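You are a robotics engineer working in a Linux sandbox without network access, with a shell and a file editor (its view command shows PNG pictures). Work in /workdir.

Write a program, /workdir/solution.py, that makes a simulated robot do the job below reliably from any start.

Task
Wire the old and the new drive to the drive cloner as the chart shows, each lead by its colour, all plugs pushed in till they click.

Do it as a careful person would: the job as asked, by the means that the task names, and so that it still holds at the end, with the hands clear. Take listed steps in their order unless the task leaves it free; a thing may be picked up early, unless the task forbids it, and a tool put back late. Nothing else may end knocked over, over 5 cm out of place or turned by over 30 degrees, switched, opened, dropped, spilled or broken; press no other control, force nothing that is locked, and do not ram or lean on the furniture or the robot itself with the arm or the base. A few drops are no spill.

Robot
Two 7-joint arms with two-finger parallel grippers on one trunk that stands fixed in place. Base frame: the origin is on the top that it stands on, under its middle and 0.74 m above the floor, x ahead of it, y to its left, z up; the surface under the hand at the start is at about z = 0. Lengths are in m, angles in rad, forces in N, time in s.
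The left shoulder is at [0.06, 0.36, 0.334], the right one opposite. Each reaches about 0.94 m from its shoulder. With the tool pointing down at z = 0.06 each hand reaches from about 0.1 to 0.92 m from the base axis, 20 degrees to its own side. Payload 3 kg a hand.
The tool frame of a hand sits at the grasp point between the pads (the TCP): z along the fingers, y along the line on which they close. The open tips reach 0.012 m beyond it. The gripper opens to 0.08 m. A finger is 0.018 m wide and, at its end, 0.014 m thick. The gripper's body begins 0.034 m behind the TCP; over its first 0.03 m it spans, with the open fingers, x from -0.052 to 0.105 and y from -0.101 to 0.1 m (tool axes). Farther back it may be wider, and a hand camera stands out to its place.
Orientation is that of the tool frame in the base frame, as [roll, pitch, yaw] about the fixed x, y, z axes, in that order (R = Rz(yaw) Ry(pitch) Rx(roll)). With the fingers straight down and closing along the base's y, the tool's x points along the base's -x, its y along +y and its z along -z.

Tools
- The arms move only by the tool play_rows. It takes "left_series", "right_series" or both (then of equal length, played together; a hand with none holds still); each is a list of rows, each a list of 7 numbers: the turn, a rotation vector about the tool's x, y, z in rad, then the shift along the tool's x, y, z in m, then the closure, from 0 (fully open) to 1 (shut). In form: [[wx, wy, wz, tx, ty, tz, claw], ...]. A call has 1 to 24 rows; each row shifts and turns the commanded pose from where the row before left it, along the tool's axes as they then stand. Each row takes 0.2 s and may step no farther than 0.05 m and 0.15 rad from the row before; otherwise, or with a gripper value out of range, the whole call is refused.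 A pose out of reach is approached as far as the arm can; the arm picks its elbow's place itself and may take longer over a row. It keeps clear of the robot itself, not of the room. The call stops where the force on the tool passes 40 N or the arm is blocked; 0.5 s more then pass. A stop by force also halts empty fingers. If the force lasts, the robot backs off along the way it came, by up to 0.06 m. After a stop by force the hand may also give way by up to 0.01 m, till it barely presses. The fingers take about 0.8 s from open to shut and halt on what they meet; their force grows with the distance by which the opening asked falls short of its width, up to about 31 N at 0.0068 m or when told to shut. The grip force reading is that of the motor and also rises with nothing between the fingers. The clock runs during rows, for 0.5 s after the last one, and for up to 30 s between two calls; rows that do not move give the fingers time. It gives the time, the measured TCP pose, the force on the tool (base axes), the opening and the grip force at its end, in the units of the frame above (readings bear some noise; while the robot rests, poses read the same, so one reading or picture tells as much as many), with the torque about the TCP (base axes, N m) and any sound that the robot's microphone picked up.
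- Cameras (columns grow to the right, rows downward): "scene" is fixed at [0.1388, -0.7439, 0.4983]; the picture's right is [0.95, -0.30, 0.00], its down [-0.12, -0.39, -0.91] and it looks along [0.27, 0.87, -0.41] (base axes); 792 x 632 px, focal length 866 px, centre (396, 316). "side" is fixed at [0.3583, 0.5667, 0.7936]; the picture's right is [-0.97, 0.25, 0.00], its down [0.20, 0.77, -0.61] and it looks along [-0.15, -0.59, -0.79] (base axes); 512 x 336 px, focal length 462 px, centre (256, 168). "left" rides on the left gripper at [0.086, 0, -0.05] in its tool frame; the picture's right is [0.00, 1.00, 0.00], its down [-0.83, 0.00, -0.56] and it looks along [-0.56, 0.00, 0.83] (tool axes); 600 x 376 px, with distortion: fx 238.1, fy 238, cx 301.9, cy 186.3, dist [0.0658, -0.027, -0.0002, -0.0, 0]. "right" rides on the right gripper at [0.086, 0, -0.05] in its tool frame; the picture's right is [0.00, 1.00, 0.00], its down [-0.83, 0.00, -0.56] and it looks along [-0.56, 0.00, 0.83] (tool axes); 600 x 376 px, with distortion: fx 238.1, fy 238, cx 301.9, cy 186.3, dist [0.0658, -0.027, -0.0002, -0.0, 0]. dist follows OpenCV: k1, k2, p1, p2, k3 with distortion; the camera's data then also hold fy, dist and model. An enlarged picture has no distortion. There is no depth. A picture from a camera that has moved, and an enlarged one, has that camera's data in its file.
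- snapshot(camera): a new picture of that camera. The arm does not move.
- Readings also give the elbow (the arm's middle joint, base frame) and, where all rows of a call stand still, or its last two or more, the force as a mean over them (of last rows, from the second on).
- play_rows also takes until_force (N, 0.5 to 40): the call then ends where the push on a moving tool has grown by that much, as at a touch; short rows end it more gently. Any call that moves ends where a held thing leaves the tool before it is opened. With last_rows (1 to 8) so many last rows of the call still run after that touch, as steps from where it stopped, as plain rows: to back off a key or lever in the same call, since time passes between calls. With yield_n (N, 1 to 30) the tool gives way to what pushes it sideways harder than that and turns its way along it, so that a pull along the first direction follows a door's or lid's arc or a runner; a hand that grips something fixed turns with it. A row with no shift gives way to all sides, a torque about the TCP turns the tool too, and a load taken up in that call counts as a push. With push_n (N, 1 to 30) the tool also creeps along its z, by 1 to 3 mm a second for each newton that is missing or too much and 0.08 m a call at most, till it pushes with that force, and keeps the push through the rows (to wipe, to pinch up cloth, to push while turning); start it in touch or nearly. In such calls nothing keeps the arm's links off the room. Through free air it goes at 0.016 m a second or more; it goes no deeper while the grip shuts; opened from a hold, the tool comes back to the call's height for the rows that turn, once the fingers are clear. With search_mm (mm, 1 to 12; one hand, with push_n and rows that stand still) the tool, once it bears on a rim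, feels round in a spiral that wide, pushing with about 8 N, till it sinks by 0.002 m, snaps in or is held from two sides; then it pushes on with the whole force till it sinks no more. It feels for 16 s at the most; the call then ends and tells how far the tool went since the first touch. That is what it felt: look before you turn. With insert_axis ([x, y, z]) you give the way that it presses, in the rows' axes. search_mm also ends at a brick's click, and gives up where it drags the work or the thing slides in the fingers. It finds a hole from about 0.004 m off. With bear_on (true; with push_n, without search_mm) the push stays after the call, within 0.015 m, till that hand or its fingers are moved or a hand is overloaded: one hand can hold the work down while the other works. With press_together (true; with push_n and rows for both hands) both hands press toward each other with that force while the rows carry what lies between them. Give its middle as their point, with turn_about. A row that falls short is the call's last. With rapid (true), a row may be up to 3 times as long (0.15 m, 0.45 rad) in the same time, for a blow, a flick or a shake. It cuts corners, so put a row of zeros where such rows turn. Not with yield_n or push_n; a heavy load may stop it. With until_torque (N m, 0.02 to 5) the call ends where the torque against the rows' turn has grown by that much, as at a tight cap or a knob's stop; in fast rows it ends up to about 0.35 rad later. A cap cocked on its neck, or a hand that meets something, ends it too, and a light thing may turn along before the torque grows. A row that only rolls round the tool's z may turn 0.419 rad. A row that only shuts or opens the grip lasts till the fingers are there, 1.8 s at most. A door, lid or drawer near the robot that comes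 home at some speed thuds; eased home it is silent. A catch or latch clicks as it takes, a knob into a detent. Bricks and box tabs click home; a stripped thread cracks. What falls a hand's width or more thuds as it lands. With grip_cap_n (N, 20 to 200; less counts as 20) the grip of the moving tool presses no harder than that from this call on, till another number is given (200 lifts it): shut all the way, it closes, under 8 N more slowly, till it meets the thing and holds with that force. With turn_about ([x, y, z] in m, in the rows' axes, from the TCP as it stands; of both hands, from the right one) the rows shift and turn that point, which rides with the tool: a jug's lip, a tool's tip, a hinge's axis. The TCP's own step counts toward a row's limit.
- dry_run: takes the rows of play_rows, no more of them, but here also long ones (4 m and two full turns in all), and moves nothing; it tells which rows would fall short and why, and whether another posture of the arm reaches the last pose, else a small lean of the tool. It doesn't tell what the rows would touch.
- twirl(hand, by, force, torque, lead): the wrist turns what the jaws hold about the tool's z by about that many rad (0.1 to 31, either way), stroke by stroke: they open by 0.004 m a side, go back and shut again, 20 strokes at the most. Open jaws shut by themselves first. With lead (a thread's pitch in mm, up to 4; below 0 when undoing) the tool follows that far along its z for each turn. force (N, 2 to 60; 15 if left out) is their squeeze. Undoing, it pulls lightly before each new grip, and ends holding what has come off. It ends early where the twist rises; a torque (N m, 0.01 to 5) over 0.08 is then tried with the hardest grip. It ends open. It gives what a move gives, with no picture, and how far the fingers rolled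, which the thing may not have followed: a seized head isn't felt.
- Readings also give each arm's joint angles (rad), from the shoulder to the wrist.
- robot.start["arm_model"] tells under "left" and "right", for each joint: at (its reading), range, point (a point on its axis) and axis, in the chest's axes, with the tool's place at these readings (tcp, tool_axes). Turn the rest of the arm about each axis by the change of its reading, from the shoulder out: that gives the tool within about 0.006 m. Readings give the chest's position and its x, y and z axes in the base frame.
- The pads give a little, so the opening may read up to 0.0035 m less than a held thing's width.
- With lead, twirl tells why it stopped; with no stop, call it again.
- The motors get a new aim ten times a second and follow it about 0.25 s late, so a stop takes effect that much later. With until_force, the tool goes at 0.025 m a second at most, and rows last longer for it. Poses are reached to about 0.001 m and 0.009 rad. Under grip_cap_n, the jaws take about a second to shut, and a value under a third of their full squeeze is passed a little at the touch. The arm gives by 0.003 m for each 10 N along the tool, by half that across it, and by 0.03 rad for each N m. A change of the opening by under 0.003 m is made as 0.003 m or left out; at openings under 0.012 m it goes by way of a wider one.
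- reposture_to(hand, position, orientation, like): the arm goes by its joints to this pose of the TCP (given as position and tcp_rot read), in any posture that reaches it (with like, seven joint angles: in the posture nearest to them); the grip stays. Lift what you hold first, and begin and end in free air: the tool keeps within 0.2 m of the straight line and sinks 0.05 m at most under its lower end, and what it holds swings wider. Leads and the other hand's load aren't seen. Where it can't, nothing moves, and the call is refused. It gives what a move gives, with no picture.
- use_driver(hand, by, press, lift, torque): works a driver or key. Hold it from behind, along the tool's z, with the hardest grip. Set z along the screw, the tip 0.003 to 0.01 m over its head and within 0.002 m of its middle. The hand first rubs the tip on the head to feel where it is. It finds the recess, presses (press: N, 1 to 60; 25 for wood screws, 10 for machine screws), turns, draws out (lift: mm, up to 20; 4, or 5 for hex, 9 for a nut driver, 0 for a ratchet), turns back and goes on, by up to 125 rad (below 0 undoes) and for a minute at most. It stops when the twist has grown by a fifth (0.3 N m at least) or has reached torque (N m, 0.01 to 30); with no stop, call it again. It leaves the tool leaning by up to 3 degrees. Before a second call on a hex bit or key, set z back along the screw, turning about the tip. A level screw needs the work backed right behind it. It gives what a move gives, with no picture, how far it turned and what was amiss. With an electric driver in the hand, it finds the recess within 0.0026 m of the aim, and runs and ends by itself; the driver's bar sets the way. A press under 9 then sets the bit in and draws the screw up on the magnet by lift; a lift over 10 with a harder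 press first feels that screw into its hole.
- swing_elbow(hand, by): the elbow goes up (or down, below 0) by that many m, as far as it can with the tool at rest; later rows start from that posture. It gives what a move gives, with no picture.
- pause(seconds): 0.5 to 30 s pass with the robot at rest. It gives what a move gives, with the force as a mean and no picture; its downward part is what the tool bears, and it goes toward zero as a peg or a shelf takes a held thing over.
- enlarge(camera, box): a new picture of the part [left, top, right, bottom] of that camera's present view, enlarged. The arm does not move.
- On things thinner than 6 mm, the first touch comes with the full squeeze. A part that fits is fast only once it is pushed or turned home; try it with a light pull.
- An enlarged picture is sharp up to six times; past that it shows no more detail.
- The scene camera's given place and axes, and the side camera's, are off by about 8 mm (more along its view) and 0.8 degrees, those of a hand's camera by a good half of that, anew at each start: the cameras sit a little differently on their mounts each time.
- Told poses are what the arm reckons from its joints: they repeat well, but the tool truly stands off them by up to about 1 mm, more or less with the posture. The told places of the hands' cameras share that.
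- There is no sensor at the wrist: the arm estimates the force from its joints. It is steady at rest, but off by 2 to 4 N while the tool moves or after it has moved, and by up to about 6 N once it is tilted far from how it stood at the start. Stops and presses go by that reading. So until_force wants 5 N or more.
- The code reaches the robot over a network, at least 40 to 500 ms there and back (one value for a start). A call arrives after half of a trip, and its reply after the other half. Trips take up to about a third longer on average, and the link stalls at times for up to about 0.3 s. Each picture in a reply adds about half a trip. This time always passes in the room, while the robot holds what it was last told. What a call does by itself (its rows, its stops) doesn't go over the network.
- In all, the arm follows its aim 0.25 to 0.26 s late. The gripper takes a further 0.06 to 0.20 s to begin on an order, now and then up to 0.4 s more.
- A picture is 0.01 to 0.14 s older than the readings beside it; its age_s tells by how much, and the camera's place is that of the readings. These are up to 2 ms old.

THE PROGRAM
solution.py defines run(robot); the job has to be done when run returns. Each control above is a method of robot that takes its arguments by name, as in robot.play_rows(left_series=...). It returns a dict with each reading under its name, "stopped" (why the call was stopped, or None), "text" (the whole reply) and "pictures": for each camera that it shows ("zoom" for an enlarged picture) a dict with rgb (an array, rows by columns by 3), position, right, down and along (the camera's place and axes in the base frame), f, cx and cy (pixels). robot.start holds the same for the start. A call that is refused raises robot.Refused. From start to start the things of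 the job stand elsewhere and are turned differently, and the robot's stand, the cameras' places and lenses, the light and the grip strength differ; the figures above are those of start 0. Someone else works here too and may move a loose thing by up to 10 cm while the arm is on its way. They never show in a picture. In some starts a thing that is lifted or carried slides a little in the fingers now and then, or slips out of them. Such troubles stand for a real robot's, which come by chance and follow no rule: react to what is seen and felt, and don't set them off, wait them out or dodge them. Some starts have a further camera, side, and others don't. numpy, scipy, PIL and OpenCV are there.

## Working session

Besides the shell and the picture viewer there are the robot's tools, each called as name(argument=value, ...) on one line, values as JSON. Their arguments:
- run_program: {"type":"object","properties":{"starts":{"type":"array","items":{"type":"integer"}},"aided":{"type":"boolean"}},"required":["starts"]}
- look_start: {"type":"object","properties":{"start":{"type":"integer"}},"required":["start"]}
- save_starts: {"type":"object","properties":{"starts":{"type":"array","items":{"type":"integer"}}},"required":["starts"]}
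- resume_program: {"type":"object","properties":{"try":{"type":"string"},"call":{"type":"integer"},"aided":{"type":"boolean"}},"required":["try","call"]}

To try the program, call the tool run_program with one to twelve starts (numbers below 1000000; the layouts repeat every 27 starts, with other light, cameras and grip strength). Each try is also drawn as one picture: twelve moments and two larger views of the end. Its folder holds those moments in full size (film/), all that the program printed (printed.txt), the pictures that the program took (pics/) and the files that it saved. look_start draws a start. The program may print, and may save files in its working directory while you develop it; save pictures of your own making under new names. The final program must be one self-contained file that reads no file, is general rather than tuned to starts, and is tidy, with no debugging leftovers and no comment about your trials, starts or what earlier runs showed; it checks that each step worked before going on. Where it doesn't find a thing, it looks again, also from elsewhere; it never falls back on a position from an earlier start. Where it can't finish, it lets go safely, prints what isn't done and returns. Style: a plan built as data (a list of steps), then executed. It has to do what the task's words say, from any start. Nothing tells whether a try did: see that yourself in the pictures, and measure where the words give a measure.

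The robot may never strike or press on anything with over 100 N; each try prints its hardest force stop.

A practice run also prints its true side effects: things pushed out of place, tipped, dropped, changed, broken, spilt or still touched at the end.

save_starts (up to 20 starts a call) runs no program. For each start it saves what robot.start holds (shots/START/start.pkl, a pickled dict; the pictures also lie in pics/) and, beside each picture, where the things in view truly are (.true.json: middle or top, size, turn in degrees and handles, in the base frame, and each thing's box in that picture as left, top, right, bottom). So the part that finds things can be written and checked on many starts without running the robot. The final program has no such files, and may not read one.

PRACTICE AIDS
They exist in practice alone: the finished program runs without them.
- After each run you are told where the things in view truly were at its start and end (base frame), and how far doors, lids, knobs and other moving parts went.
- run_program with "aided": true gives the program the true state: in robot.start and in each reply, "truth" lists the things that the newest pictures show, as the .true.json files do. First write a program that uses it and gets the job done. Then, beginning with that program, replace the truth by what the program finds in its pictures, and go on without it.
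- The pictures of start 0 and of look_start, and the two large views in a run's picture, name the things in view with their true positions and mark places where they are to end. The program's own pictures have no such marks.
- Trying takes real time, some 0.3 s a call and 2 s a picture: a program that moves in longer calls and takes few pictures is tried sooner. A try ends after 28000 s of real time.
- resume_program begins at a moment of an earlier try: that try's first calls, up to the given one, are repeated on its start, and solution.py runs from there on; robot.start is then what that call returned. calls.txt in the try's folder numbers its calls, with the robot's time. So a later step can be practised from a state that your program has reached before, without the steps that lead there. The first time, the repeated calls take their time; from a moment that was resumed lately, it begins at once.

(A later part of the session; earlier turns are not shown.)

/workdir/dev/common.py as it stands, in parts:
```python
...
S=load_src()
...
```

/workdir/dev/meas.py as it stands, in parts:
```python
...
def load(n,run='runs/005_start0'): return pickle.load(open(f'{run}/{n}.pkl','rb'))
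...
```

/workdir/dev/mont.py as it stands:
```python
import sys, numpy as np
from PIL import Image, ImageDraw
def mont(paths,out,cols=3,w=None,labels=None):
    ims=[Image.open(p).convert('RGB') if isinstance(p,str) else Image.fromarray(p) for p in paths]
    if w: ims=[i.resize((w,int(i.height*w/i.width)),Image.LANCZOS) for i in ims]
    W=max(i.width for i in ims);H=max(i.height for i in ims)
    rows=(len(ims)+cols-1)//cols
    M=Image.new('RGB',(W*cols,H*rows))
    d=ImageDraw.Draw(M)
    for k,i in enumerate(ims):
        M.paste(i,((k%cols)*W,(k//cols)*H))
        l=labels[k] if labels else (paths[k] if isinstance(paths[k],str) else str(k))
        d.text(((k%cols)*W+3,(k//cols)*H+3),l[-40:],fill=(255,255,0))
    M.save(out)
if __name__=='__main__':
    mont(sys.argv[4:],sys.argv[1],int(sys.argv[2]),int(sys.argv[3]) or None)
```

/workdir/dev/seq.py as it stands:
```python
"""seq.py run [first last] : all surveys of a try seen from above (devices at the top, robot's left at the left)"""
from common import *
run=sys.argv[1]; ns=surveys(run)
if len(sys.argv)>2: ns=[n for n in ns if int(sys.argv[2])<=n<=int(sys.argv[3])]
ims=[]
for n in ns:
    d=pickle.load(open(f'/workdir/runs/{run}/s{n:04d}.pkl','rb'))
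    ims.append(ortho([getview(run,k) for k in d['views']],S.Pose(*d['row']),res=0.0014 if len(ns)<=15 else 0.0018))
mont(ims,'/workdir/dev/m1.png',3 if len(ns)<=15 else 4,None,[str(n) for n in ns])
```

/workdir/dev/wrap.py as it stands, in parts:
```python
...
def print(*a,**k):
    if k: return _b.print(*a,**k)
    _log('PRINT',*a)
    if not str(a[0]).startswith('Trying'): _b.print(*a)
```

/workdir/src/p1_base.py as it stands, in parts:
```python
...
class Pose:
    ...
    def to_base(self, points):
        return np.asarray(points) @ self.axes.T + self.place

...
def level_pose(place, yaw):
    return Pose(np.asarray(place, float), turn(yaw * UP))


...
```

```bash
cd /workdir && grep -v '\]        ' runs/012_start13/log.txt | grep -v 'PRINT Trying\|let go\|took w' | sed 's/stopped in row \([0-9]*\) ([a-z]* hand): the force on the tool changed by as much as was asked; the commanded pose now lies on the row.s line, as far along as the tool got/TOUCH\1/; s/stopped in row 5 ([a-z]* hand): it sank and bears again, or is held from two sides; the commanded pose is now the measured one/SANK/' | cut -c1-200; cd dev && python seq.py 012_start13
```

```text
[28 t=30] ports left mount [0.1, -4.7, -1.5, -6.4, -8.7, -5.7] [[414.8, 280.0, 35.0], [414.5, 219.8, 35.4], [414.2, 121.6, 35.6], [414.2, 74.5, 35.6], [414.0, 24.5, 35.8], [413.8, -22.4, 35.9], [413.6
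[51 t=55] ports right mount [-5.3, 3.7, -0.8, 0.5, -3.4, 1.6] [[414.3, 280.4, 36.4], [414.4, 220.5, 36.3], [414.5, 122.4, 36.2], [414.6, 75.3, 36.3], [414.5, 25.3, 36.4], [414.5, -21.6, 36.3], [414.5,
[56 t=61] wiring ['red', 'yellow', 'yellow', 'red', 'blue', 'green', 'green', 'blue']
[56 t=61] == clear loops 0
[68 t=74] survey right [59, 62, 65, 68]
[68 t=74] DRAW ['yellow', 'yellow', 'green']
[68 t=74] take right green [318.1, 108.1, 5.1] yaw 1 pitch -1 roll -3 m0.97 tool [315.1, 108.1, 16.8] yaw 1 lean 1 clash 0.0 cost 0.3 slack 0.000 strain 0.000
[71 t=81]   fit 71 green [317.1, 108.1, 5.3] yaw 0 pitch 2 roll -0 m1.00 moved [-0.9, -0.0, 0.2]
[73 t=85]   play right {'until_force': 7} -> None None [313.4, 108.1, 16.8] F [-0.6, 0.4, 0.9] w 0.0365 []
[76 t=90]   play right {'until_force': 7} -> TOUCH3 None [225.0, 158.7, 16.9] F [0.0, 0.8, 0.9] w 0.0239 []
[91 t=106] survey right [82, 85, 88, 91]
[91 t=106] DRAW ['yellow']
[91 t=106] take right yellow [317.9, 148.6, 5.0] yaw -12 pitch -0 roll -3 m0.98 tool [315.0, 149.2, 14.0] yaw -12 lean 2 clash 0.0 cost 0.0 slack 0.000 strain 0.000
[94 t=114]   fit 94 yellow [317.0, 148.5, 5.6] yaw -13 pitch -0 roll -1 m1.00 moved [-0.9, -0.3, 0.6]
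[97 t=118]   play right {'until_force': 7} -> None None [314.4, 149.0, 13.7] F [0.1, 0.0, 1.6] w 0.0359 []
[100 t=124]   play right {'until_force': 7} -> None None [204.9, 229.1, 14.2] F [-0.7, -0.2, 0.9] w 0.0241 []
[115 t=140] survey right [106, 109, 112, 115]
[115 t=140] order ('red', 'blue', 'yellow', 'green')
[115 t=140] == clear loops 0
[115 t=140] == connect red 1 attempt 0
[115 t=140] DRAW ['red', 'red']
[115 t=140] take right red [380.1, 231.4, 5.6] yaw -6 pitch -0 roll 6 m0.99 tool [345.4, 235.0, 12.5] yaw -6 lean -0 clash 0.0 cost 0.7 slack 0.015 strain 0.000
[118 t=148]   fit 118 red [378.5, 231.7, 6.0] yaw -6 pitch 1 roll -0 m1.00 moved [-1.7, 0.2, 0.4]
[120 t=152]   play right {'until_force': 7} -> TOUCH8 None [344.0, 235.6, 12.7] F [-2.3, -0.1, 0.9] w 0.0161 []
[123 t=156]   play right {'until_force': 7} -> None None [274.8, 264.8, 14.0] F [-0.6, 0.7, 1.2] w 0.0027 []
[138 t=173] survey right [129, 132, 135, 138]
[138 t=173] DRAW ['red']
[138 t=173] take right red [386.9, 320.1, 6.2] yaw -17 pitch 0 roll -2 m0.99 tool [344.2, 334.0, 12.5] yaw -7 lean -0 clash 0.0 cost 1.2 slack 0.025 strain 0.000
[141 t=180]   fit 141 red [385.1, 320.7, 5.8] yaw -18 pitch 0 roll -1 m0.96 moved [-1.9, 0.1, -0.4]
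[143 t=185]   play right {'until_force': 7} -> None None [342.5, 334.6, 12.8] F [-1.5, -3.0, 4.6] w 0.0154 []
[147 t=190] SETBACK in draw_out the right arm does not reach [0.264 0.344 0.024]
[149 t=192]   play right {'until_force': 7} -> None None [269.0, 342.9, 14.6] F [-0.9, 0.0, -0.3] w 0.0027 []
[151 t=194] == connect red 1 attempt 1
[164 t=207] survey right [155, 158, 161, 164]
[164 t=207] PLUG into 0
[164 t=207] take right red [314.7, 351.2, 3.7] yaw 10 pitch -2 roll -4 m1.00 tool [307.8, 349.9, 14.0] yaw 10 lean 1 clash 0.1 cost 0.3 slack 0.000 strain 0.000
[168 t=216]   fit 168 red [314.5, 350.1, 4.6] yaw 8 pitch 2 roll -2 m1.00 moved [-0.3, -1.0, 0.8]
[170 t=220]   play right {'until_force': 7} -> None None [307.4, 348.5, 13.3] F [-1.1, 0.4, 0.6] w 0.0283 []
[174 t=225]   fit 174 red [383.5, 279.9, 33.8] yaw -0 pitch 6 roll -0 m1.00 moved [0.8, 0.1, -2.2]
[174 t=225]   hold [-8.0, 0.1, 11.1] pitch 7.4 rim [0.0, -0.2, 0.1]
[176 t=230]   play right {'push_n': 28, 'search_mm': 4} -> SANK snap [396.1, 280.4, 47.5] F [-1.0, 0.4, -1.3] w 0.0161 [[0.0082, -0.0003, 0.0]]
[176 t=230]   pushed True short [2.1, 0.3, -0.5]
[179 t=233]   fit 179 red [402.0, 280.2, 36.6] yaw -0 pitch -0 roll -0 m1.00 moved [0.7, -0.1, 0.1]
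[179 t=233] == connect red 0 attempt 0
[192 t=247] survey right [183, 186, 189, 192]
[192 t=247] PLUG into 3
[192 t=247] take right red [348.0, 215.0, 5.5] yaw -7 pitch -1 roll 7 m0.97 tool [345.1, 215.3, 14.0] yaw -7 lean 2 clash 0.0 cost 0.0 slack 0.000 strain 0.000
[195 t=254]   fit 195 red [346.9, 215.5, 5.5] yaw -7 pitch 0 roll -0 m1.00 moved [-1.2, 0.4, -0.0]
[197 t=258]   play right {'until_force': 7} -> None None [344.2, 215.5, 14.0] F [-0.2, 0.8, -0.2] w 0.0279 []
[201 t=263]   fit 201 red [383.4, 75.7, 35.8] yaw 0 pitch 3 roll -0 m1.00 moved [0.9, 0.3, -1.2]
[201 t=263]   hold [-3.4, 0.3, 9.9] pitch 1.8 rim None
[204 t=269]   play right {'push_n': 28, 'search_mm': 4} -> SANK snap [399.0, 75.7, 45.9] F [-1.3, 0.2, -0.3] w 0.0161 [[0.0072, 0.001, 0.0003]]
[204 t=269]   pushed True short [0.3, 0.6, -0.4]
[207 t=271]   fit 207 red [401.5, 75.6, 36.4] yaw -0 pitch -0 roll -1 m1.00 moved [-0.1, 0.3, 0.1]
[207 t=271] == clear loops 0
[220 t=285] survey right [211, 214, 217, 220]
[220 t=285] == connect blue 1 attempt 0
[220 t=285] PLUG into 7
[220 t=285] take right blue [257.7, -115.4, 5.4] yaw -34 pitch 1 roll 4 m0.98 tool [255.2, -113.7, 14.0] yaw -34 lean 3 clash 0.0 cost 0.0 slack 0.000 strain 0.000
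[223 t=291]   fit 223 blue [257.4, -115.4, 4.8] yaw -35 pitch 1 roll -0 m1.00 moved [-0.3, -0.2, -0.5]
[225 t=297]   play right {'until_force': 7} -> None None [254.8, -112.8, 14.1] F [0.0, 0.1, 0.3] w 0.0283 []
[230 t=302]   fit 230 blue [382.0, -179.4, 36.3] yaw -0 pitch -1 roll -0 m1.00 moved [-0.7, -0.0, -0.2]
[230 t=302]   hold [-2.4, -0.0, 9.6] pitch -2.8 rim [0.0, 0.0, -0.7]
[234 t=309]   play right {'push_n': 28, 'search_mm': 4} -> SANK snap [399.0, -179.0, 45.6] F [-2.2, -0.2, 2.0] w 0.0161 [[0.0055, 0.0, 0.0003]]
[234 t=309]   pushed True short [0.1, 0.4, 0.3]
[237 t=312]   fit 237 blue [401.5, -179.3, 36.5] yaw -0 pitch -1 roll 0 m1.00 moved [-0.0, 0.2, 0.1]
[237 t=312] == connect blue 0 attempt 0
[250 t=327] survey right [241, 244, 247, 250]
[250 t=327] PLUG into 4
[250 t=327] take right blue [300.6, -27.4, 5.3] yaw 49 pitch 1 roll -3 m0.97 tool [298.7, -29.7, 14.0] yaw 49 lean 3 clash 0.0 cost 0.0 slack 0.000 strain 0.000
[253 t=333]   fit 253 blue [299.8, -26.8, 5.0] yaw 50 pitch 1 roll -0 m1.00 moved [-0.1, 1.1, -0.2]
[255 t=337]   play right {'until_force': 7} -> None None [297.8, -28.6, 14.3] F [-0.4, 0.1, 0.5] w 0.0277 []
[259 t=342]   fit 259 blue [384.3, 25.1, 33.4] yaw 0 pitch 13 roll -2 m0.98 moved [1.7, 0.2, -3.2]
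[259 t=342]   hold [-3.8, 0.2, 12.7] pitch 11.2 rim None
[261 t=349]   play right {'push_n': 28, 'search_mm': 4} -> SANK snap [400.3, 25.3, 46.7] F [-2.4, 1.0, 0.2] w 0.0161 [[0.0087, -0.0002, -0.0021]]
[261 t=349]   pushed True short [1.5, 0.3, -2.6]
[264 t=351]   fit 264 blue [400.9, 25.4, 36.4] yaw 0 pitch 2 roll -0 m1.00 moved [-0.6, 0.1, 0.0]
[264 t=351] == clear loops 0
[277 t=366] survey right [268, 271, 274, 277]
[277 t=366] == connect yellow 1 attempt 0
[277 t=366] PLUG into 1
[277 t=366] take right yellow [211.7, 229.7, 4.8] yaw 20 pitch 1 roll 0 m0.96 tool [208.8, 228.6, 14.0] yaw 20 lean 3 clash 0.0 cost 0.0 slack 0.000 strain 0.000
[281 t=373] SETBACK in travel the right arm does not reach [0.21  0.229 0.095]
[281 t=373] == connect yellow 1 attempt 1
[293 t=384] survey right [284, 287, 290, 293]
[293 t=384] PLUG into 1
[293 t=384] take right yellow [211.8, 229.6, 4.9] yaw 20 pitch 1 roll -2 m0.98 tool [208.9, 228.6, 14.0] yaw 20 lean 3 clash 0.0 cost 0.0 slack 0.000 strain 0.000
[297 t=392] SETBACK in travel the right arm does not reach [0.21  0.229 0.095]
[297 t=392] == connect yellow 1 attempt 2
[300 t=395] SETBACK in travel the right arm does not reach [0.261 0.28  0.275]
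[300 t=395] == connect yellow 1 attempt 3
[312 t=407] survey right [303, 306, 309, 312]
[312 t=407] PLUG into 1
[312 t=407] take right yellow [211.5, 229.9, 4.4] yaw 20 pitch 1 roll 2 m0.96 tool [208.6, 228.9, 14.0] yaw 20 lean 4 clash 0.0 cost 0.0 slack 0.000 strain 0.000
[316 t=418] SETBACK in travel the right arm does not reach [0.21  0.229 0.095]
[316 t=418] == connect yellow 1 attempt 4
[329 t=431] survey right [320, 323, 326, 329]
[329 t=431] PLUG into 1
[329 t=431] take right yellow [211.8, 229.5, 5.0] yaw 20 pitch 1 roll -1 m0.97 tool [209.0, 228.5, 14.0] yaw 20 lean 4 clash 0.0 cost 0.0 slack 0.000 strain 0.000
[333 t=439] SETBACK in travel the right arm does not reach [0.21  0.229 0.095]
[333 t=439] == connect yellow 0 attempt 0
[346 t=453] survey right [337, 340, 343, 346]
[346 t=453] PLUG into 1
[346 t=453] take right yellow [211.6, 229.9, 4.5] yaw 20 pitch 1 roll 2 m0.95 tool [208.8, 228.9, 14.0] yaw 20 lean 4 clash 0.0 cost 0.0 slack 0.000 strain 0.000
[350 t=461] SETBACK in travel the right arm does not reach [0.21  0.229 0.095]
[350 t=461] == connect yellow 0 attempt 1
[363 t=474] survey right [354, 357, 360, 363]
[363 t=474] PLUG into 1
[363 t=474] take right yellow [211.6, 229.7, 4.5] yaw 20 pitch 1 roll -2 m0.98 tool [208.7, 228.7, 14.0] yaw 20 lean 3 clash 0.0 cost 0.0 slack 0.000 strain 0.000
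[367 t=482] SETBACK in travel the right arm does not reach [0.21  0.229 0.095]
[367 t=482] == connect yellow 0 attempt 2
[371 t=486] SETBACK in travel the right arm does not reach [0.261 0.28  0.275]
[371 t=486] == connect yellow 0 attempt 3
[383 t=498] survey right [374, 377, 380, 383]
[383 t=498] PLUG into 1
[383 t=498] take right yellow [211.7, 229.6, 4.8] yaw 20 pitch 1 roll -0 m0.97 tool [208.9, 228.6, 14.0] yaw 20 lean 3 clash 0.0 cost 0.0 slack 0.000 strain 0.000
[387 t=506] SETBACK in travel the right arm does not reach [0.21  0.229 0.095]
[387 t=506] == connect yellow 0 attempt 4
[399 t=518] survey right [390, 393, 396, 399]
[399 t=518] PLUG into 1
[399 t=518] take right yellow [211.9, 229.7, 4.7] yaw 20 pitch 1 roll -2 m0.98 tool [209.1, 228.7, 14.0] yaw 20 lean 3 clash 0.0 cost 0.0 slack 0.000 strain 0.000
[403 t=525]   fit 403 yellow [211.0, 229.7, 5.4] yaw 20 pitch 1 roll -1 m1.00 moved [-0.9, 0.3, 0.7]
[405 t=528]   play right {'until_force': 7} -> None None [207.9, 228.1, 13.3] F [0.1, 0.5, 1.3] w 0.0355 []
[409 t=534]   fit 409 yellow [382.6, 221.2, 36.3] yaw -0 pitch -1 roll -0 m0.93 moved [0.5, 0.3, -0.3]
[409 t=534]   hold [-3.7, 0.3, 8.1] pitch -3.2 rim [0.0, -0.0, -0.1]
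[411 t=538]   play right {'push_n': 28, 'search_mm': 4} -> SANK snap [397.9, 220.6, 44.1] F [-2.5, 0.6, 0.5] w 0.0241 [[0.0062, 0.0001, 0.0003]]
[411 t=538]   pushed True short [0.5, 0.4, -0.1]
[414 t=541]   fit 414 yellow [400.9, 220.6, 36.5] yaw -0 pitch -0 roll -0 m1.00 moved [-0.5, 0.1, 0.2]
[427 t=554] survey right [418, 421, 424, 427]
[429 t=560] PLUG into 2
[429 t=560] take left yellow [271.4, 92.2, 5.6] yaw -56 pitch 3 roll 3 m0.98 tool [269.7, 94.7, 14.0] yaw -56 lean 6 clash 0.0 cost 0.0 slack 0.000 strain 0.000
[432 t=564]   fit 432 yellow [270.3, 92.3, 5.1] yaw -56 pitch -0 roll -0 m1.00 moved [-0.7, -0.8, -0.4]
[435 t=569]   play left {'until_force': 7} -> None None [268.1, 95.4, 14.6] F [-1.4, 0.1, 2.4] w 0.0365 []
[439 t=575]   fit 439 yellow [382.0, 122.0, 35.2] yaw -0 pitch -1 roll 0 m0.98 moved [0.5, -0.2, -0.4]
[439 t=575]   hold [-3.4, -0.2, 10.2] pitch -6.5 rim [-0.0, 0.2, 0.1]
[441 t=585]   play left {'push_n': 28, 'search_mm': 4} -> SANK snap [397.0, 122.5, 45.8] F [-1.9, -1.0, 0.5] w 0.0241 [[0.0065, 0.001, 0.0003]]
[441 t=585]   pushed True short [0.1, 0.3, 0.3]
[444 t=588]   fit 444 yellow [401.2, 122.0, 35.9] yaw -2 pitch -2 roll -1 m1.00 moved [-0.0, 0.4, 0.3]
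[444 t=588] == clear loops 0
[457 t=601] survey left [448, 451, 454, 457]
[457 t=601] == connect green 1 attempt 0
[459 t=608] PLUG into 5
[459 t=608] take right green [232.1, 160.0, 5.4] yaw 24 pitch -0 roll -5 m0.93 tool [229.4, 158.7, 14.0] yaw 24 lean 2 clash 0.0 cost 0.0 slack 0.000 strain 0.000
[462 t=614]   fit 462 green [232.7, 160.5, 5.2] yaw 24 pitch 0 roll -1 m1.00 moved [0.7, 0.3, -0.1]
[464 t=618]   play right {'until_force': 7} -> None None [229.1, 159.6, 13.3] F [0.2, 1.0, 1.5] w 0.0361 []
[469 t=625]   fit 469 green [382.2, -21.7, 36.5] yaw -0 pitch 1 roll 0 m1.00 moved [0.0, 0.1, -0.6]
[469 t=625]   hold [-3.4, 0.1, 8.9] pitch -0.6 rim [0.0, 0.3, -0.2]
[471 t=632]   play right {'push_n': 28, 'search_mm': 4} -> SANK snap [398.6, -21.4, 44.8] F [-2.0, 0.2, -0.1] w 0.0241 [[0.0067, 0.0002, 0.0004]]
[471 t=632]   pushed True short [0.4, -0.0, -0.2]
[474 t=634]   fit 474 green [401.5, -21.5, 36.4] yaw -0 pitch 0 roll -1 m1.00 moved [0.0, 0.1, 0.0]
[474 t=634] == connect green 0 attempt 0
[487 t=648] survey right [478, 481, 484, 487]
[487 t=648] DRAW ['green']
[487 t=648] take right green [323.4, 23.0, 5.8] yaw 104 pitch 2 roll 2 m0.86 tool [325.1, -87.3, 12.5] yaw 20 lean -0 clash 0.0 cost 3.7 slack 0.095 strain 0.000
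[490 t=656]   fit 490 green [322.7, 22.9, 5.5] yaw 104 pitch 0 roll 1 m1.00 moved [0.1, 0.7, -0.4]
[492 t=660]   play right {'until_force': 7} -> TOUCH8 None [324.7, -86.9, 15.6] F [0.5, 0.8, 3.0] w 0.0158 []
[494 t=664]   play right {} -> stopped in row 7 (right hand): the force on the tool passed its limit at 41 N (the readings are from after the stop); the commanded pose is now the measured one pop [278
[494 t=664] SETBACK in draw_out the right arm stopped in row 7 (right hand): the force on the tool passed its limit at 41 N (the readings are from after the stop); the commanded pose is now the measur
[496 t=666]   play right {'until_force': 7} -> TOUCH3 None [277.2, -64.6, 15.7] F [-1.3, 0.7, 1.6] w 0.0023 []
[498 t=669] == connect green 0 attempt 1
[511 t=683] survey right [502, 505, 508, 511]
[511 t=683] DRAW ['green']
[511 t=683] SETBACK in connect_end there is no room to grip the green lead
[511 t=683] == connect green 0 attempt 2
[514 t=688] SETBACK in travel the right arm does not reach [0.261 0.28  0.275]
[514 t=688] == connect green 0 attempt 3
[526 t=700] survey right [517, 520, 523, 526]
[526 t=700] DRAW ['green']
[526 t=700] SETBACK in connect_end there is no room to grip the green lead
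[526 t=700] == connect green 0 attempt 4
[538 t=713] survey right [529, 532, 535, 538]
[538 t=713] DRAW ['green']
[538 t=713] SETBACK in connect_end there is no room to grip the green lead
[541 t=718]   fit 541 red [400.8, 279.9, 36.6] yaw 1 pitch 1 roll -1 m1.00 moved [-0.5, -0.4, 0.1]
[543 t=719]   fit 543 yellow [401.1, 220.7, 36.5] yaw -0 pitch 0 roll -1 m1.00 moved [-0.4, 0.2, 0.2]
[545 t=721]   fit 545 yellow [401.1, 122.9, 36.4] yaw -1 pitch -1 roll -0 m1.00 moved [-0.4, 0.5, 0.2]
[547 t=722]   fit 547 red [401.1, 76.0, 36.4] yaw -1 pitch 1 roll -0 m1.00 moved [-0.4, 0.7, 0.1]
[549 t=723]   fit 549 blue [400.6, 24.3, 36.5] yaw 4 pitch 0 roll -0 m1.00 moved [-0.9, -1.0, 0.1]
[551 t=724]   fit 551 green [401.5, -21.6, 36.3] yaw -0 pitch 1 roll -1 m1.00 moved [-0.0, 0.1, -0.0]
[553 t=726]   fit 553 blue [401.5, -179.5, 36.5] yaw 0 pitch 0 roll 0 m0.00 moved [0.0, 0.0, 0.0]
[553 t=726] SETBACK in check_seat the blue plug does not sit in port 8
[553 t=726] PRINT Check: the blue plug does not sit in port 8.
[553 t=726] == clear loops 0
[566 t=740] survey right [557, 560, 563, 566]
[566 t=740] order ('yellow', 'red', 'green', 'blue')
[566 t=740] == clear loops 0
[566 t=740] == connect green 1 attempt 0
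[566 t=740] == connect green 0 attempt 0
[566 t=740] SETBACK in connect_end a green plug is not seen
[566 t=740] == connect green 0 attempt 1
[578 t=754] survey right [569, 572, 575, 578]
[578 t=754] DRAW ['green']
[578 t=754] SETBACK in connect_end there is no room to grip the green lead
[578 t=754] == connect green 0 attempt 2
[590 t=768] SETBACK in travel the right arm does not reach [0.261 0.28  0.275]
[590 t=768] == connect green 0 attempt 3
[602 t=780] survey right [593, 596, 599, 602]
[602 t=780] DRAW ['green']
[602 t=780] SETBACK in connect_end there is no room to grip the green lead
[602 t=780] == connect green 0 attempt 4
[614 t=794] survey right [605, 608, 611, 614]
[614 t=794] DRAW ['green']
[614 t=794] SETBACK in connect_end there is no room to grip the green lead
[614 t=794] == clear loops 0
[626 t=808] survey right [617, 620, 623, 626]
[626 t=808] == connect blue 1 attempt 0
[626 t=808] == connect blue 0 attempt 0
[626 t=808] DRAW ['blue']
[626 t=808] take right blue [378.9, -153.5, 6.0] yaw -23 pitch 1 roll 5 m0.99 tool [356.0, -143.5, 12.5] yaw 0 lean -0 clash 0.0 cost 1.4 slack 0.005 strain 0.000
[629 t=814]   fit 629 blue [377.8, -153.6, 5.5] yaw -23 pitch 0 roll 0 m1.00 moved [-1.0, -0.5, -0.5]
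[631 t=818]   play right {'until_force': 7} -> TOUCH8 None [354.7, -142.9, 22.6] F [-1.2, 0.2, 0.6] w 0.0158 []
[631 t=818] SETBACK in take the fingers come down on something beside the blue plug
[633 t=821] == connect blue 0 attempt 1
[646 t=834] survey right [637, 640, 643, 646]
[646 t=834] DRAW ['blue']
[646 t=834] take right blue [378.8, -153.5, 5.9] yaw -23 pitch -0 roll 4 m1.00 tool [355.9, -143.4, 12.5] yaw 1 lean -0 clash 0.0 cost 1.4 slack 0.005 strain 0.000
[649 t=841]   fit 649 blue [377.9, -153.4, 5.5] yaw -23 pitch 0 roll 0 m1.00 moved [-0.9, -0.2, -0.3]
[651 t=845]   play right {'until_force': 7} -> TOUCH8 None [354.7, -143.1, 22.4] F [-0.5, 0.5, 1.3] w 0.016 []
[651 t=845] SETBACK in take the fingers come down on something beside the blue plug
[653 t=847] == connect blue 0 attempt 2
[666 t=861] SETBACK in travel the right arm does not reach [0.261 0.28  0.275]
[666 t=861] == connect blue 0 attempt 3
[678 t=872] survey right [669, 672, 675, 678]
[678 t=872] DRAW ['blue']
[678 t=872] take right blue [378.6, -153.3, 6.1] yaw -23 pitch 1 roll 4 m0.99 tool [355.7, -143.2, 12.5] yaw -0 lean -0 clash 0.0 cost 1.4 slack 0.005 strain 0.000
[681 t=879]   fit 681 blue [377.5, -153.3, 5.6] yaw -23 pitch -0 roll 0 m1.00 moved [-1.0, -0.5, -0.5]
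[683 t=883]   play right {'until_force': 7} -> TOUCH8 None [355.0, -143.1, 22.4] F [-0.5, 0.2, 0.8] w 0.0161 []
[683 t=883] SETBACK in take the fingers come down on something beside the blue plug
[685 t=885] == connect blue 0 attempt 4
[698 t=898] survey right [689, 692, 695, 698]
[698 t=898] DRAW ['blue']
[698 t=898] take right blue [378.6, -152.9, 5.8] yaw -24 pitch -0 roll 4 m1.00 tool [351.5, -140.3, 12.5] yaw -3 lean -0 clash 0.0 cost 1.6 slack 0.010 strain 0.000
[701 t=905]   fit 701 blue [377.8, -152.8, 5.4] yaw -24 pitch -0 roll 0 m1.00 moved [-0.7, -0.2, -0.3]
[703 t=909]   play right {'until_force': 7} -> TOUCH8 None [351.0, -139.8, 19.7] F [-0.5, 0.4, -0.2] w 0.0161 []
[703 t=909] SETBACK in take the fingers come down on something beside the blue plug
[707 t=914]   fit 707 red [401.4, 279.9, 36.6] yaw 2 pitch -0 roll -0 m1.00 moved [0.1, -0.5, 0.1]
[709 t=915]   fit 709 yellow [401.5, 220.4, 36.5] yaw -0 pitch 0 roll -0 m1.00 moved [0.1, -0.1, 0.2]
[711 t=916]   fit 711 yellow [401.4, 122.8, 36.4] yaw -1 pitch -1 roll -0 m1.00 moved [-0.2, 0.4, 0.2]
[713 t=918]   fit 713 red [401.5, 75.8, 36.4] yaw -1 pitch 1 roll -0 m1.00 moved [-0.1, 0.5, 0.1]
[715 t=919]   fit 715 blue [401.0, 24.2, 36.5] yaw 4 pitch 1 roll -0 m1.00 moved [-0.5, -1.1, 0.1]
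[717 t=920]   fit 717 green [401.7, -21.6, 36.4] yaw 0 pitch 1 roll -1 m1.00 moved [0.2, 0.0, 0.0]
[717 t=920] == clear loops 0
[730 t=935] survey right [721, 724, 727, 730]
[730 t=935] order ('yellow', 'red', 'green', 'blue')
[730 t=935] == clear loops 0
[730 t=935] == connect green 1 attempt 0
[730 t=935] == connect green 0 attempt 0
[730 t=935] SETBACK in connect_end a green plug is not seen
[730 t=935] == connect green 0 attempt 1
[742 t=949] survey right [733, 736, 739, 742]
[742 t=949] DRAW ['green']
[742 t=949] SETBACK in connect_end there is no room to grip the green lead
[742 t=949] == connect green 0 attempt 2
[754 t=963] SETBACK in travel the right arm does not reach [0.261 0.28  0.275]
[754 t=963] == connect green 0 attempt 3
[766 t=975] survey right [757, 760, 763, 766]
[766 t=975] SETBACK in connect_end a green plug is not seen
[766 t=975] == connect green 0 attempt 4
[778 t=988] survey right [769, 772, 775, 778]
[778 t=988] DRAW ['green']
[778 t=988] SETBACK in connect_end there is no room to grip the green lead
[778 t=988] == clear loops 0
[790 t=1003] survey right [781, 784, 787, 790]
[790 t=1003] == connect blue 1 attempt 0
[790 t=1003] == connect blue 0 attempt 0
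[790 t=1003] DRAW ['blue']
[790 t=1003] take right blue [379.4, -152.2, 5.5] yaw -24 pitch -1 roll -1 m0.99 tool [352.2, -139.7, 12.5] yaw -3 lean -0 clash 0.0 cost 1.6 slack 0.010 strain 0.000
[793 t=1010]   fit 793 blue [378.5, -151.9, 5.2] yaw -23 pitch 0 roll -0 m1.00 moved [-1.0, -0.0, -0.3]
[795 t=1014]   play right {'until_force': 7} -> TOUCH8 None [351.4, -139.7, 15.6] F [-0.3, 0.3, 4.7] w 0.016 []
[798 t=1019]   play right {'until_force': 7} -> TOUCH3 None [282.3, -150.0, 15.7] F [-1.0, -0.5, 4.2] w 0.0029 []
[813 t=1036] survey right [804, 807, 810, 813]
[813 t=1036] PLUG into 7
[813 t=1036] take right blue [324.9, -159.7, 5.4] yaw -8 pitch 1 roll 6 m0.95 tool [321.9, -159.3, 14.0] yaw -8 lean 3 clash 0.0 cost 0.0 slack 0.000 strain 0.000
[816 t=1044]   fit 816 blue [324.5, -159.7, 5.1] yaw -9 pitch 1 roll -0 m1.00 moved [-0.4, -0.1, -0.4]
[818 t=1047]   play right {'until_force': 7} -> None None [321.3, -159.4, 13.7] F [-0.8, 0.4, 0.9] w 0.0283 []
[822 t=1052]   fit 822 blue [382.3, -179.7, 36.0] yaw 0 pitch 2 roll -0 m0.90 moved [-0.5, 0.2, -0.2]
[822 t=1052]   hold [-2.3, 0.2, 8.8] pitch -0.1 rim [-0.0, 0.2, -0.3]
[825 t=1058]   play right {'push_n': 28, 'search_mm': 4} -> SANK snap [399.7, -179.6, 45.2] F [-1.1, 0.9, -1.5] w 0.0161 [[0.0055, 0.0001, 0.0003]]
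[825 t=1058]   pushed True short [0.3, -0.1, 0.2]
[828 t=1060]   fit 828 blue [401.6, -179.5, 36.6] yaw -0 pitch -0 roll 0 m1.00 moved [0.2, 0.0, 0.1]
[830 t=1064]   fit 830 red [400.9, 279.8, 36.6] yaw 1 pitch 0 roll -1 m1.00 moved [-0.4, -0.6, 0.1]
[832 t=1065]   fit 832 yellow [401.1, 220.6, 36.5] yaw 0 pitch 0 roll -0 m1.00 moved [-0.3, 0.1, 0.2]
[834 t=1066]   fit 834 yellow [400.8, 122.9, 36.4] yaw -1 pitch -1 roll -0 m1.00 moved [-0.7, 0.5, 0.1]
[836 t=1067]   fit 836 red [401.3, 75.8, 36.3] yaw -1 pitch 1 roll -0 m1.00 moved [-0.3, 0.5, 0.1]
[838 t=1069]   fit 838 blue [400.7, 24.3, 36.5] yaw 4 pitch 1 roll -0 m1.00 moved [-0.8, -1.0, 0.1]
[840 t=1070]   fit 840 green [401.3, -21.5, 36.3] yaw -0 pitch 1 roll -1 m1.00 moved [-0.2, 0.1, -0.0]
[842 t=1072]   fit 842 blue [401.6, -179.4, 36.6] yaw -0 pitch -0 roll -0 m1.00 moved [0.1, 0.1, 0.1]
[846 t=1079] PRINT Not done: no plug sits in port 7 (from the left).
```

View /workdir/dev/m1.png

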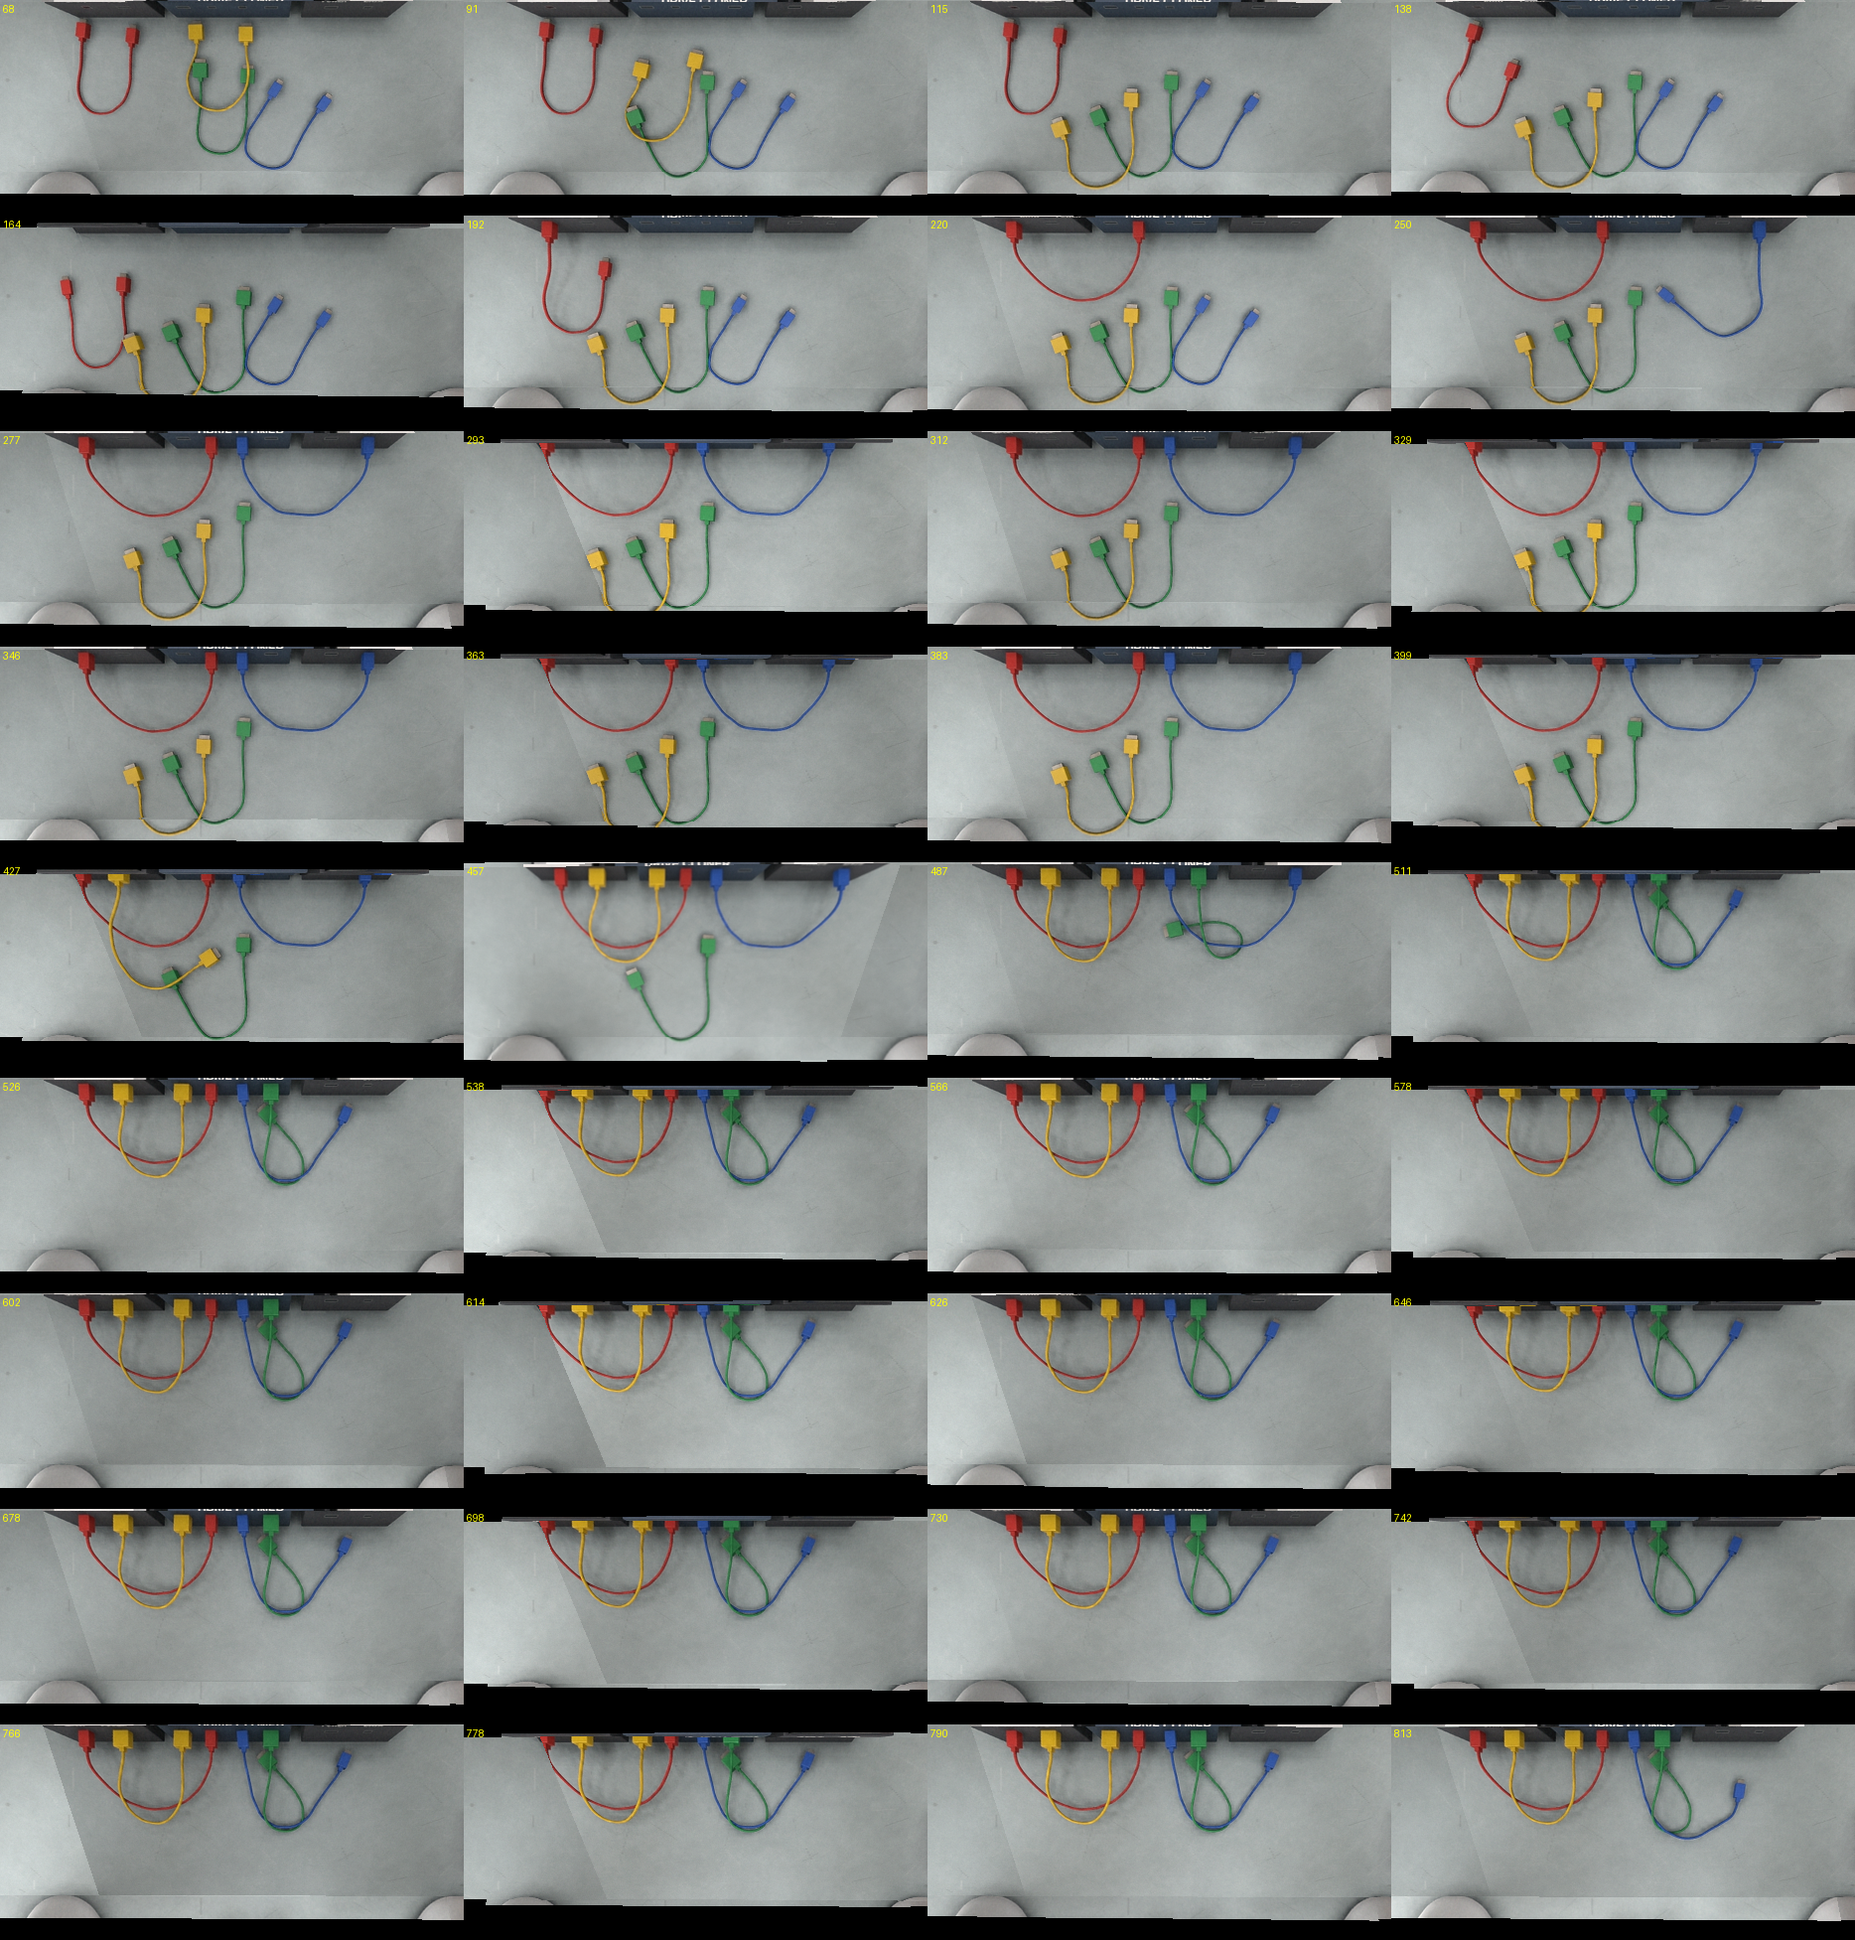

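```bash
cd /workdir; sed -n '/^\[511 t=683\] survey/,/no room/p' runs/012_start13/log.txt | cut -c1-160 | head -20; cat dev/truths.py | head -40; ls shots; python -c "
import json;j=json.load(open('shots/3/pics/'+sorted(__import__('os').listdir('shots/3/pics'))[2]));print(j)" | cut -c1-1500
```

```text
[511 t=683] survey right [502, 505, 508, 511]
[511 t=683]        red [402.2, 75.7, 36.5] yaw -0 pitch -0 roll -0 m0.93
[511 t=683]        yellow [401.5, 122.6, 37.4] yaw -1 pitch 0 roll 4 m0.93
[511 t=683]        yellow [402.0, 220.1, 37.0] yaw 0 pitch 0 roll 8 m0.84
[511 t=683]        green [402.4, -21.7, 36.4] yaw -0 pitch 1 roll -2 m0.87
[511 t=683]        green [377.6, -14.2, 6.5] yaw 136 pitch 5 roll -6 m0.55
[511 t=683]        blue [378.9, -153.4, 5.9] yaw -24 pitch -0 roll 4 m1.00
[511 t=683]        blue [401.9, 24.1, 36.6] yaw 5 pitch -1 roll -2 m0.81
[511 t=683] DRAW ['green']
[511 t=683] SETBACK in connect_end there is no room to grip the green lead
import json,glob,pickle,numpy as np
for s in range(27):
    th={}
    for f in glob.glob(f'shots/{s}/pics/*.true.json'):
        for t in json.load(open(f))['things']:
            th[(t['name'],tuple(t['centre']))]=t
    d=pickle.load(open(f'shots/{s}/start.pkl','rb'))
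    print(s,list(d['pictures']),d['left_position'],d['right_position'],d['chest position'], d['pictures']['left']['f'])
    print('   ',' | '.join(f"{k[0].split()[0][:3]} {t['centre'][0]:.3f},{t['centre'][1]:.3f},{t['centre'][2]:.3f} y{t.get('yaw')} t{t.get('tilt')}" for k,t in sorted(th.items()) if 'lead' not in k[0]))
0
1
10
11
12
13
14
15
16
17
18
19
2
20
21
22
23
24
25
26
3
4
5
6
7
8
9
{'time_s': 0.0, 'things': [{'name': 'yellow power lead', 'centre': [0.228, 0.036, 0.003], 'corners': [[0.179, 0.054, 0.002], [0.19, -0.003, 0.002], [0.31, 0.012, 0.005], [0.286, 0.099, 0.005]], 'top_z': 0.005}, {'name': 'yellow plug', 'centre': [0.306, 0.104, 0.005], 'size': [0.025, 0.01, 0.041], 'yaw': -75.0, 'tilt': 90, 'foot_top_z': [0.0, 0.01]}, {'name': 'yellow plug', 'centre': [0.329, 0.018, 0.005], 'size': [0.025, 0.01, 0.041], 'yaw': -75.0, 'tilt': 90, 'foot_top_z': [0.0, 0.01]}, {'name': 'red data lead', 'centre': [0.233, 0.269, 0.003], 'corners': [[0.187, 0.249, 0.002], [0.299, 0.216, 0.005], [0.309, 0.306, 0.005], [0.192, 0.305, 0.002]], 'top_z': 0.005}, {'name': 'red plug', 'centre': [0.33, 0.303, 0.005], 'size': [0.017, 0.01, 0.041], 'yaw': -96.0, 'tilt': 90, 'foot_top_z': [0.0, 0.01]}, {'name': 'red plug', 'centre': [0.32, 0.214, 0.005], 'size': [0.017, 0.01, 0.041], 'yaw': -96.0, 'tilt': 90, 'foot_top_z': [0.0, 0.01]}, {'name': 'blue data lead', 'centre': [0.228, -0.245, 0.003], 'corners': [[0.183, -0.218, 0.002], [0.194, -0.287, 0.002], [0.307, -0.277, 0.005], [0.292, -0.188, 0.005]], 'top_z': 0.005}, {'name': 'blue plug', 'centre': [0.312, -0.185, 0.005], 'size': [0.017, 0.01, 0.041], 'yaw': -80.0, 'tilt': 90, 'foot_top_z': [0.0, 0.01]}, {'name': 'blue plug', 'centre': [0.327, -0.273, 0.005], 'size': [0.017, 0.01, 0.041], 'yaw': -80.0, 'tilt': 90, 'foot_top_z': [0.0, 0.01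]}, {'name': 'green power lead', 'centre': [0.223, -0.095, 0.003], 'corners': [[0.176, -0
```

```bash
cd /workdir && ls -la --time-style=full-iso runs/012_start0/ | grep -v 'v0\|fit0\|s0' ; ls -la --time-style=full-iso runs/012_start13/log.txt; cat > dev/lay.py <<'EOF'
from common import *
ims=[]
C=dict(red=(255,40,40),yellow=(255,255,0),green=(0,220,0),blue=(60,110,255))
for s in range(27):
    th={}
    for f in glob.glob(f'/workdir/shots/{s}/pics/*.true.json'):
        for t in json.load(open(f))['things']: th[(t['name'],tuple(t['centre']))]=t
    T=list(th.values())
    ch=[t for t in T if 'chart' in t['name']][0]['centre']
    face=ch[0]-0.232; cy=ch[1]+0.01
    im=np.full((250,460,3),60,np.uint8); k=500
    P=lambda x,y:(int(230-y*k),int(235-(x-0.0)*k))
    cv2.line(im,P(face,cy+.27),P(face,cy-.27),(200,200,200),2)
    for sgn in (1,-1):
        cv2.circle(im,P(0.06,0.36*sgn),int(.21*k),(120,120,120),1)
        cv2.ellipse(im,P(face-.033,cy+sgn*.1275),(int(.1025*k),int(.072*k)),0,0,180,(160,160,160),1)
        cv2.ellipse(im,P(face-.033,cy+sgn*.121),(int(.049*k),int(.112*k)),0,0,180,(160,160,160),1)
    for c in C:
        pl=[t for t in T if t['name']==c+' plug']
        e=[]
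        for t in pl:
            y=np.radians(t['yaw']+90); p=S.level_pose(t['centre'],y); w=t['size'][0]/2
            q=p.to_base(np.array([[1,1,0],[1,-1,0],[-1,-1,0],[-1,1,0]])*[.013,w,0])
            cv2.fillPoly(im,[np.array([P(*a[:2]) for a in q])],C[c]); e.append(p)
        if len(e)==2:
            a,b=e; cp=np.array([a.to_base([-.02,0,0]),a.to_base([-.19,0,0]),b.to_base([-.19,0,0]),b.to_base([-.02,0,0])])
            tt=np.linspace(0,1,30)[:,None]; cv=(1-tt)**3*cp[0]+3*(1-tt)**2*tt*cp[1]+3*(1-tt)*tt**2*cp[2]+tt**3*cp[3]
            cv2.polylines(im,[np.array([P(*a[:2]) for a in cv])],False,C[c],1)
    ims.append(im)
mont(ims,'/workdir/dev/m1.png',4,None,[str(i) for i in range(27)])
EOF
cd dev && python lay.py
```

```text
total 64228
drwxr-xr-x  4 agent agent   12288 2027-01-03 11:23:15.271863784 +0000 .
drwxr-xr-x 21 agent agent    4096 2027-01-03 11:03:12.031813033 +0000 ..
-rw-r--r--  1 agent agent   18002 1970-01-01 00:00:00.000000000 +0000 calls.txt
drwxr-xr-x  2 agent agent    4096 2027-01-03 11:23:15.047863775 +0000 film
-rw-r--r--  1 agent agent 1379331 1970-01-01 00:00:00.000000000 +0000 film.png
-rw-r--r--  1 agent agent   56396 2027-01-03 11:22:58.108545441 +0000 log.txt
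drwxr-xr-x  2 agent agent   20480 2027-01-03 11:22:53.077372942 +0000 pics
-rw-r--r--  1 agent agent      18 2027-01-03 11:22:58.108545441 +0000 printed.txt
-rw-r--r--  1 agent agent   67428 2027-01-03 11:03:12.043703942 +0000 solution.py
-rw-r--r-- 1 agent agent 56452 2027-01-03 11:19:31.232194431 +0000 runs/012_start13/log.txt
```

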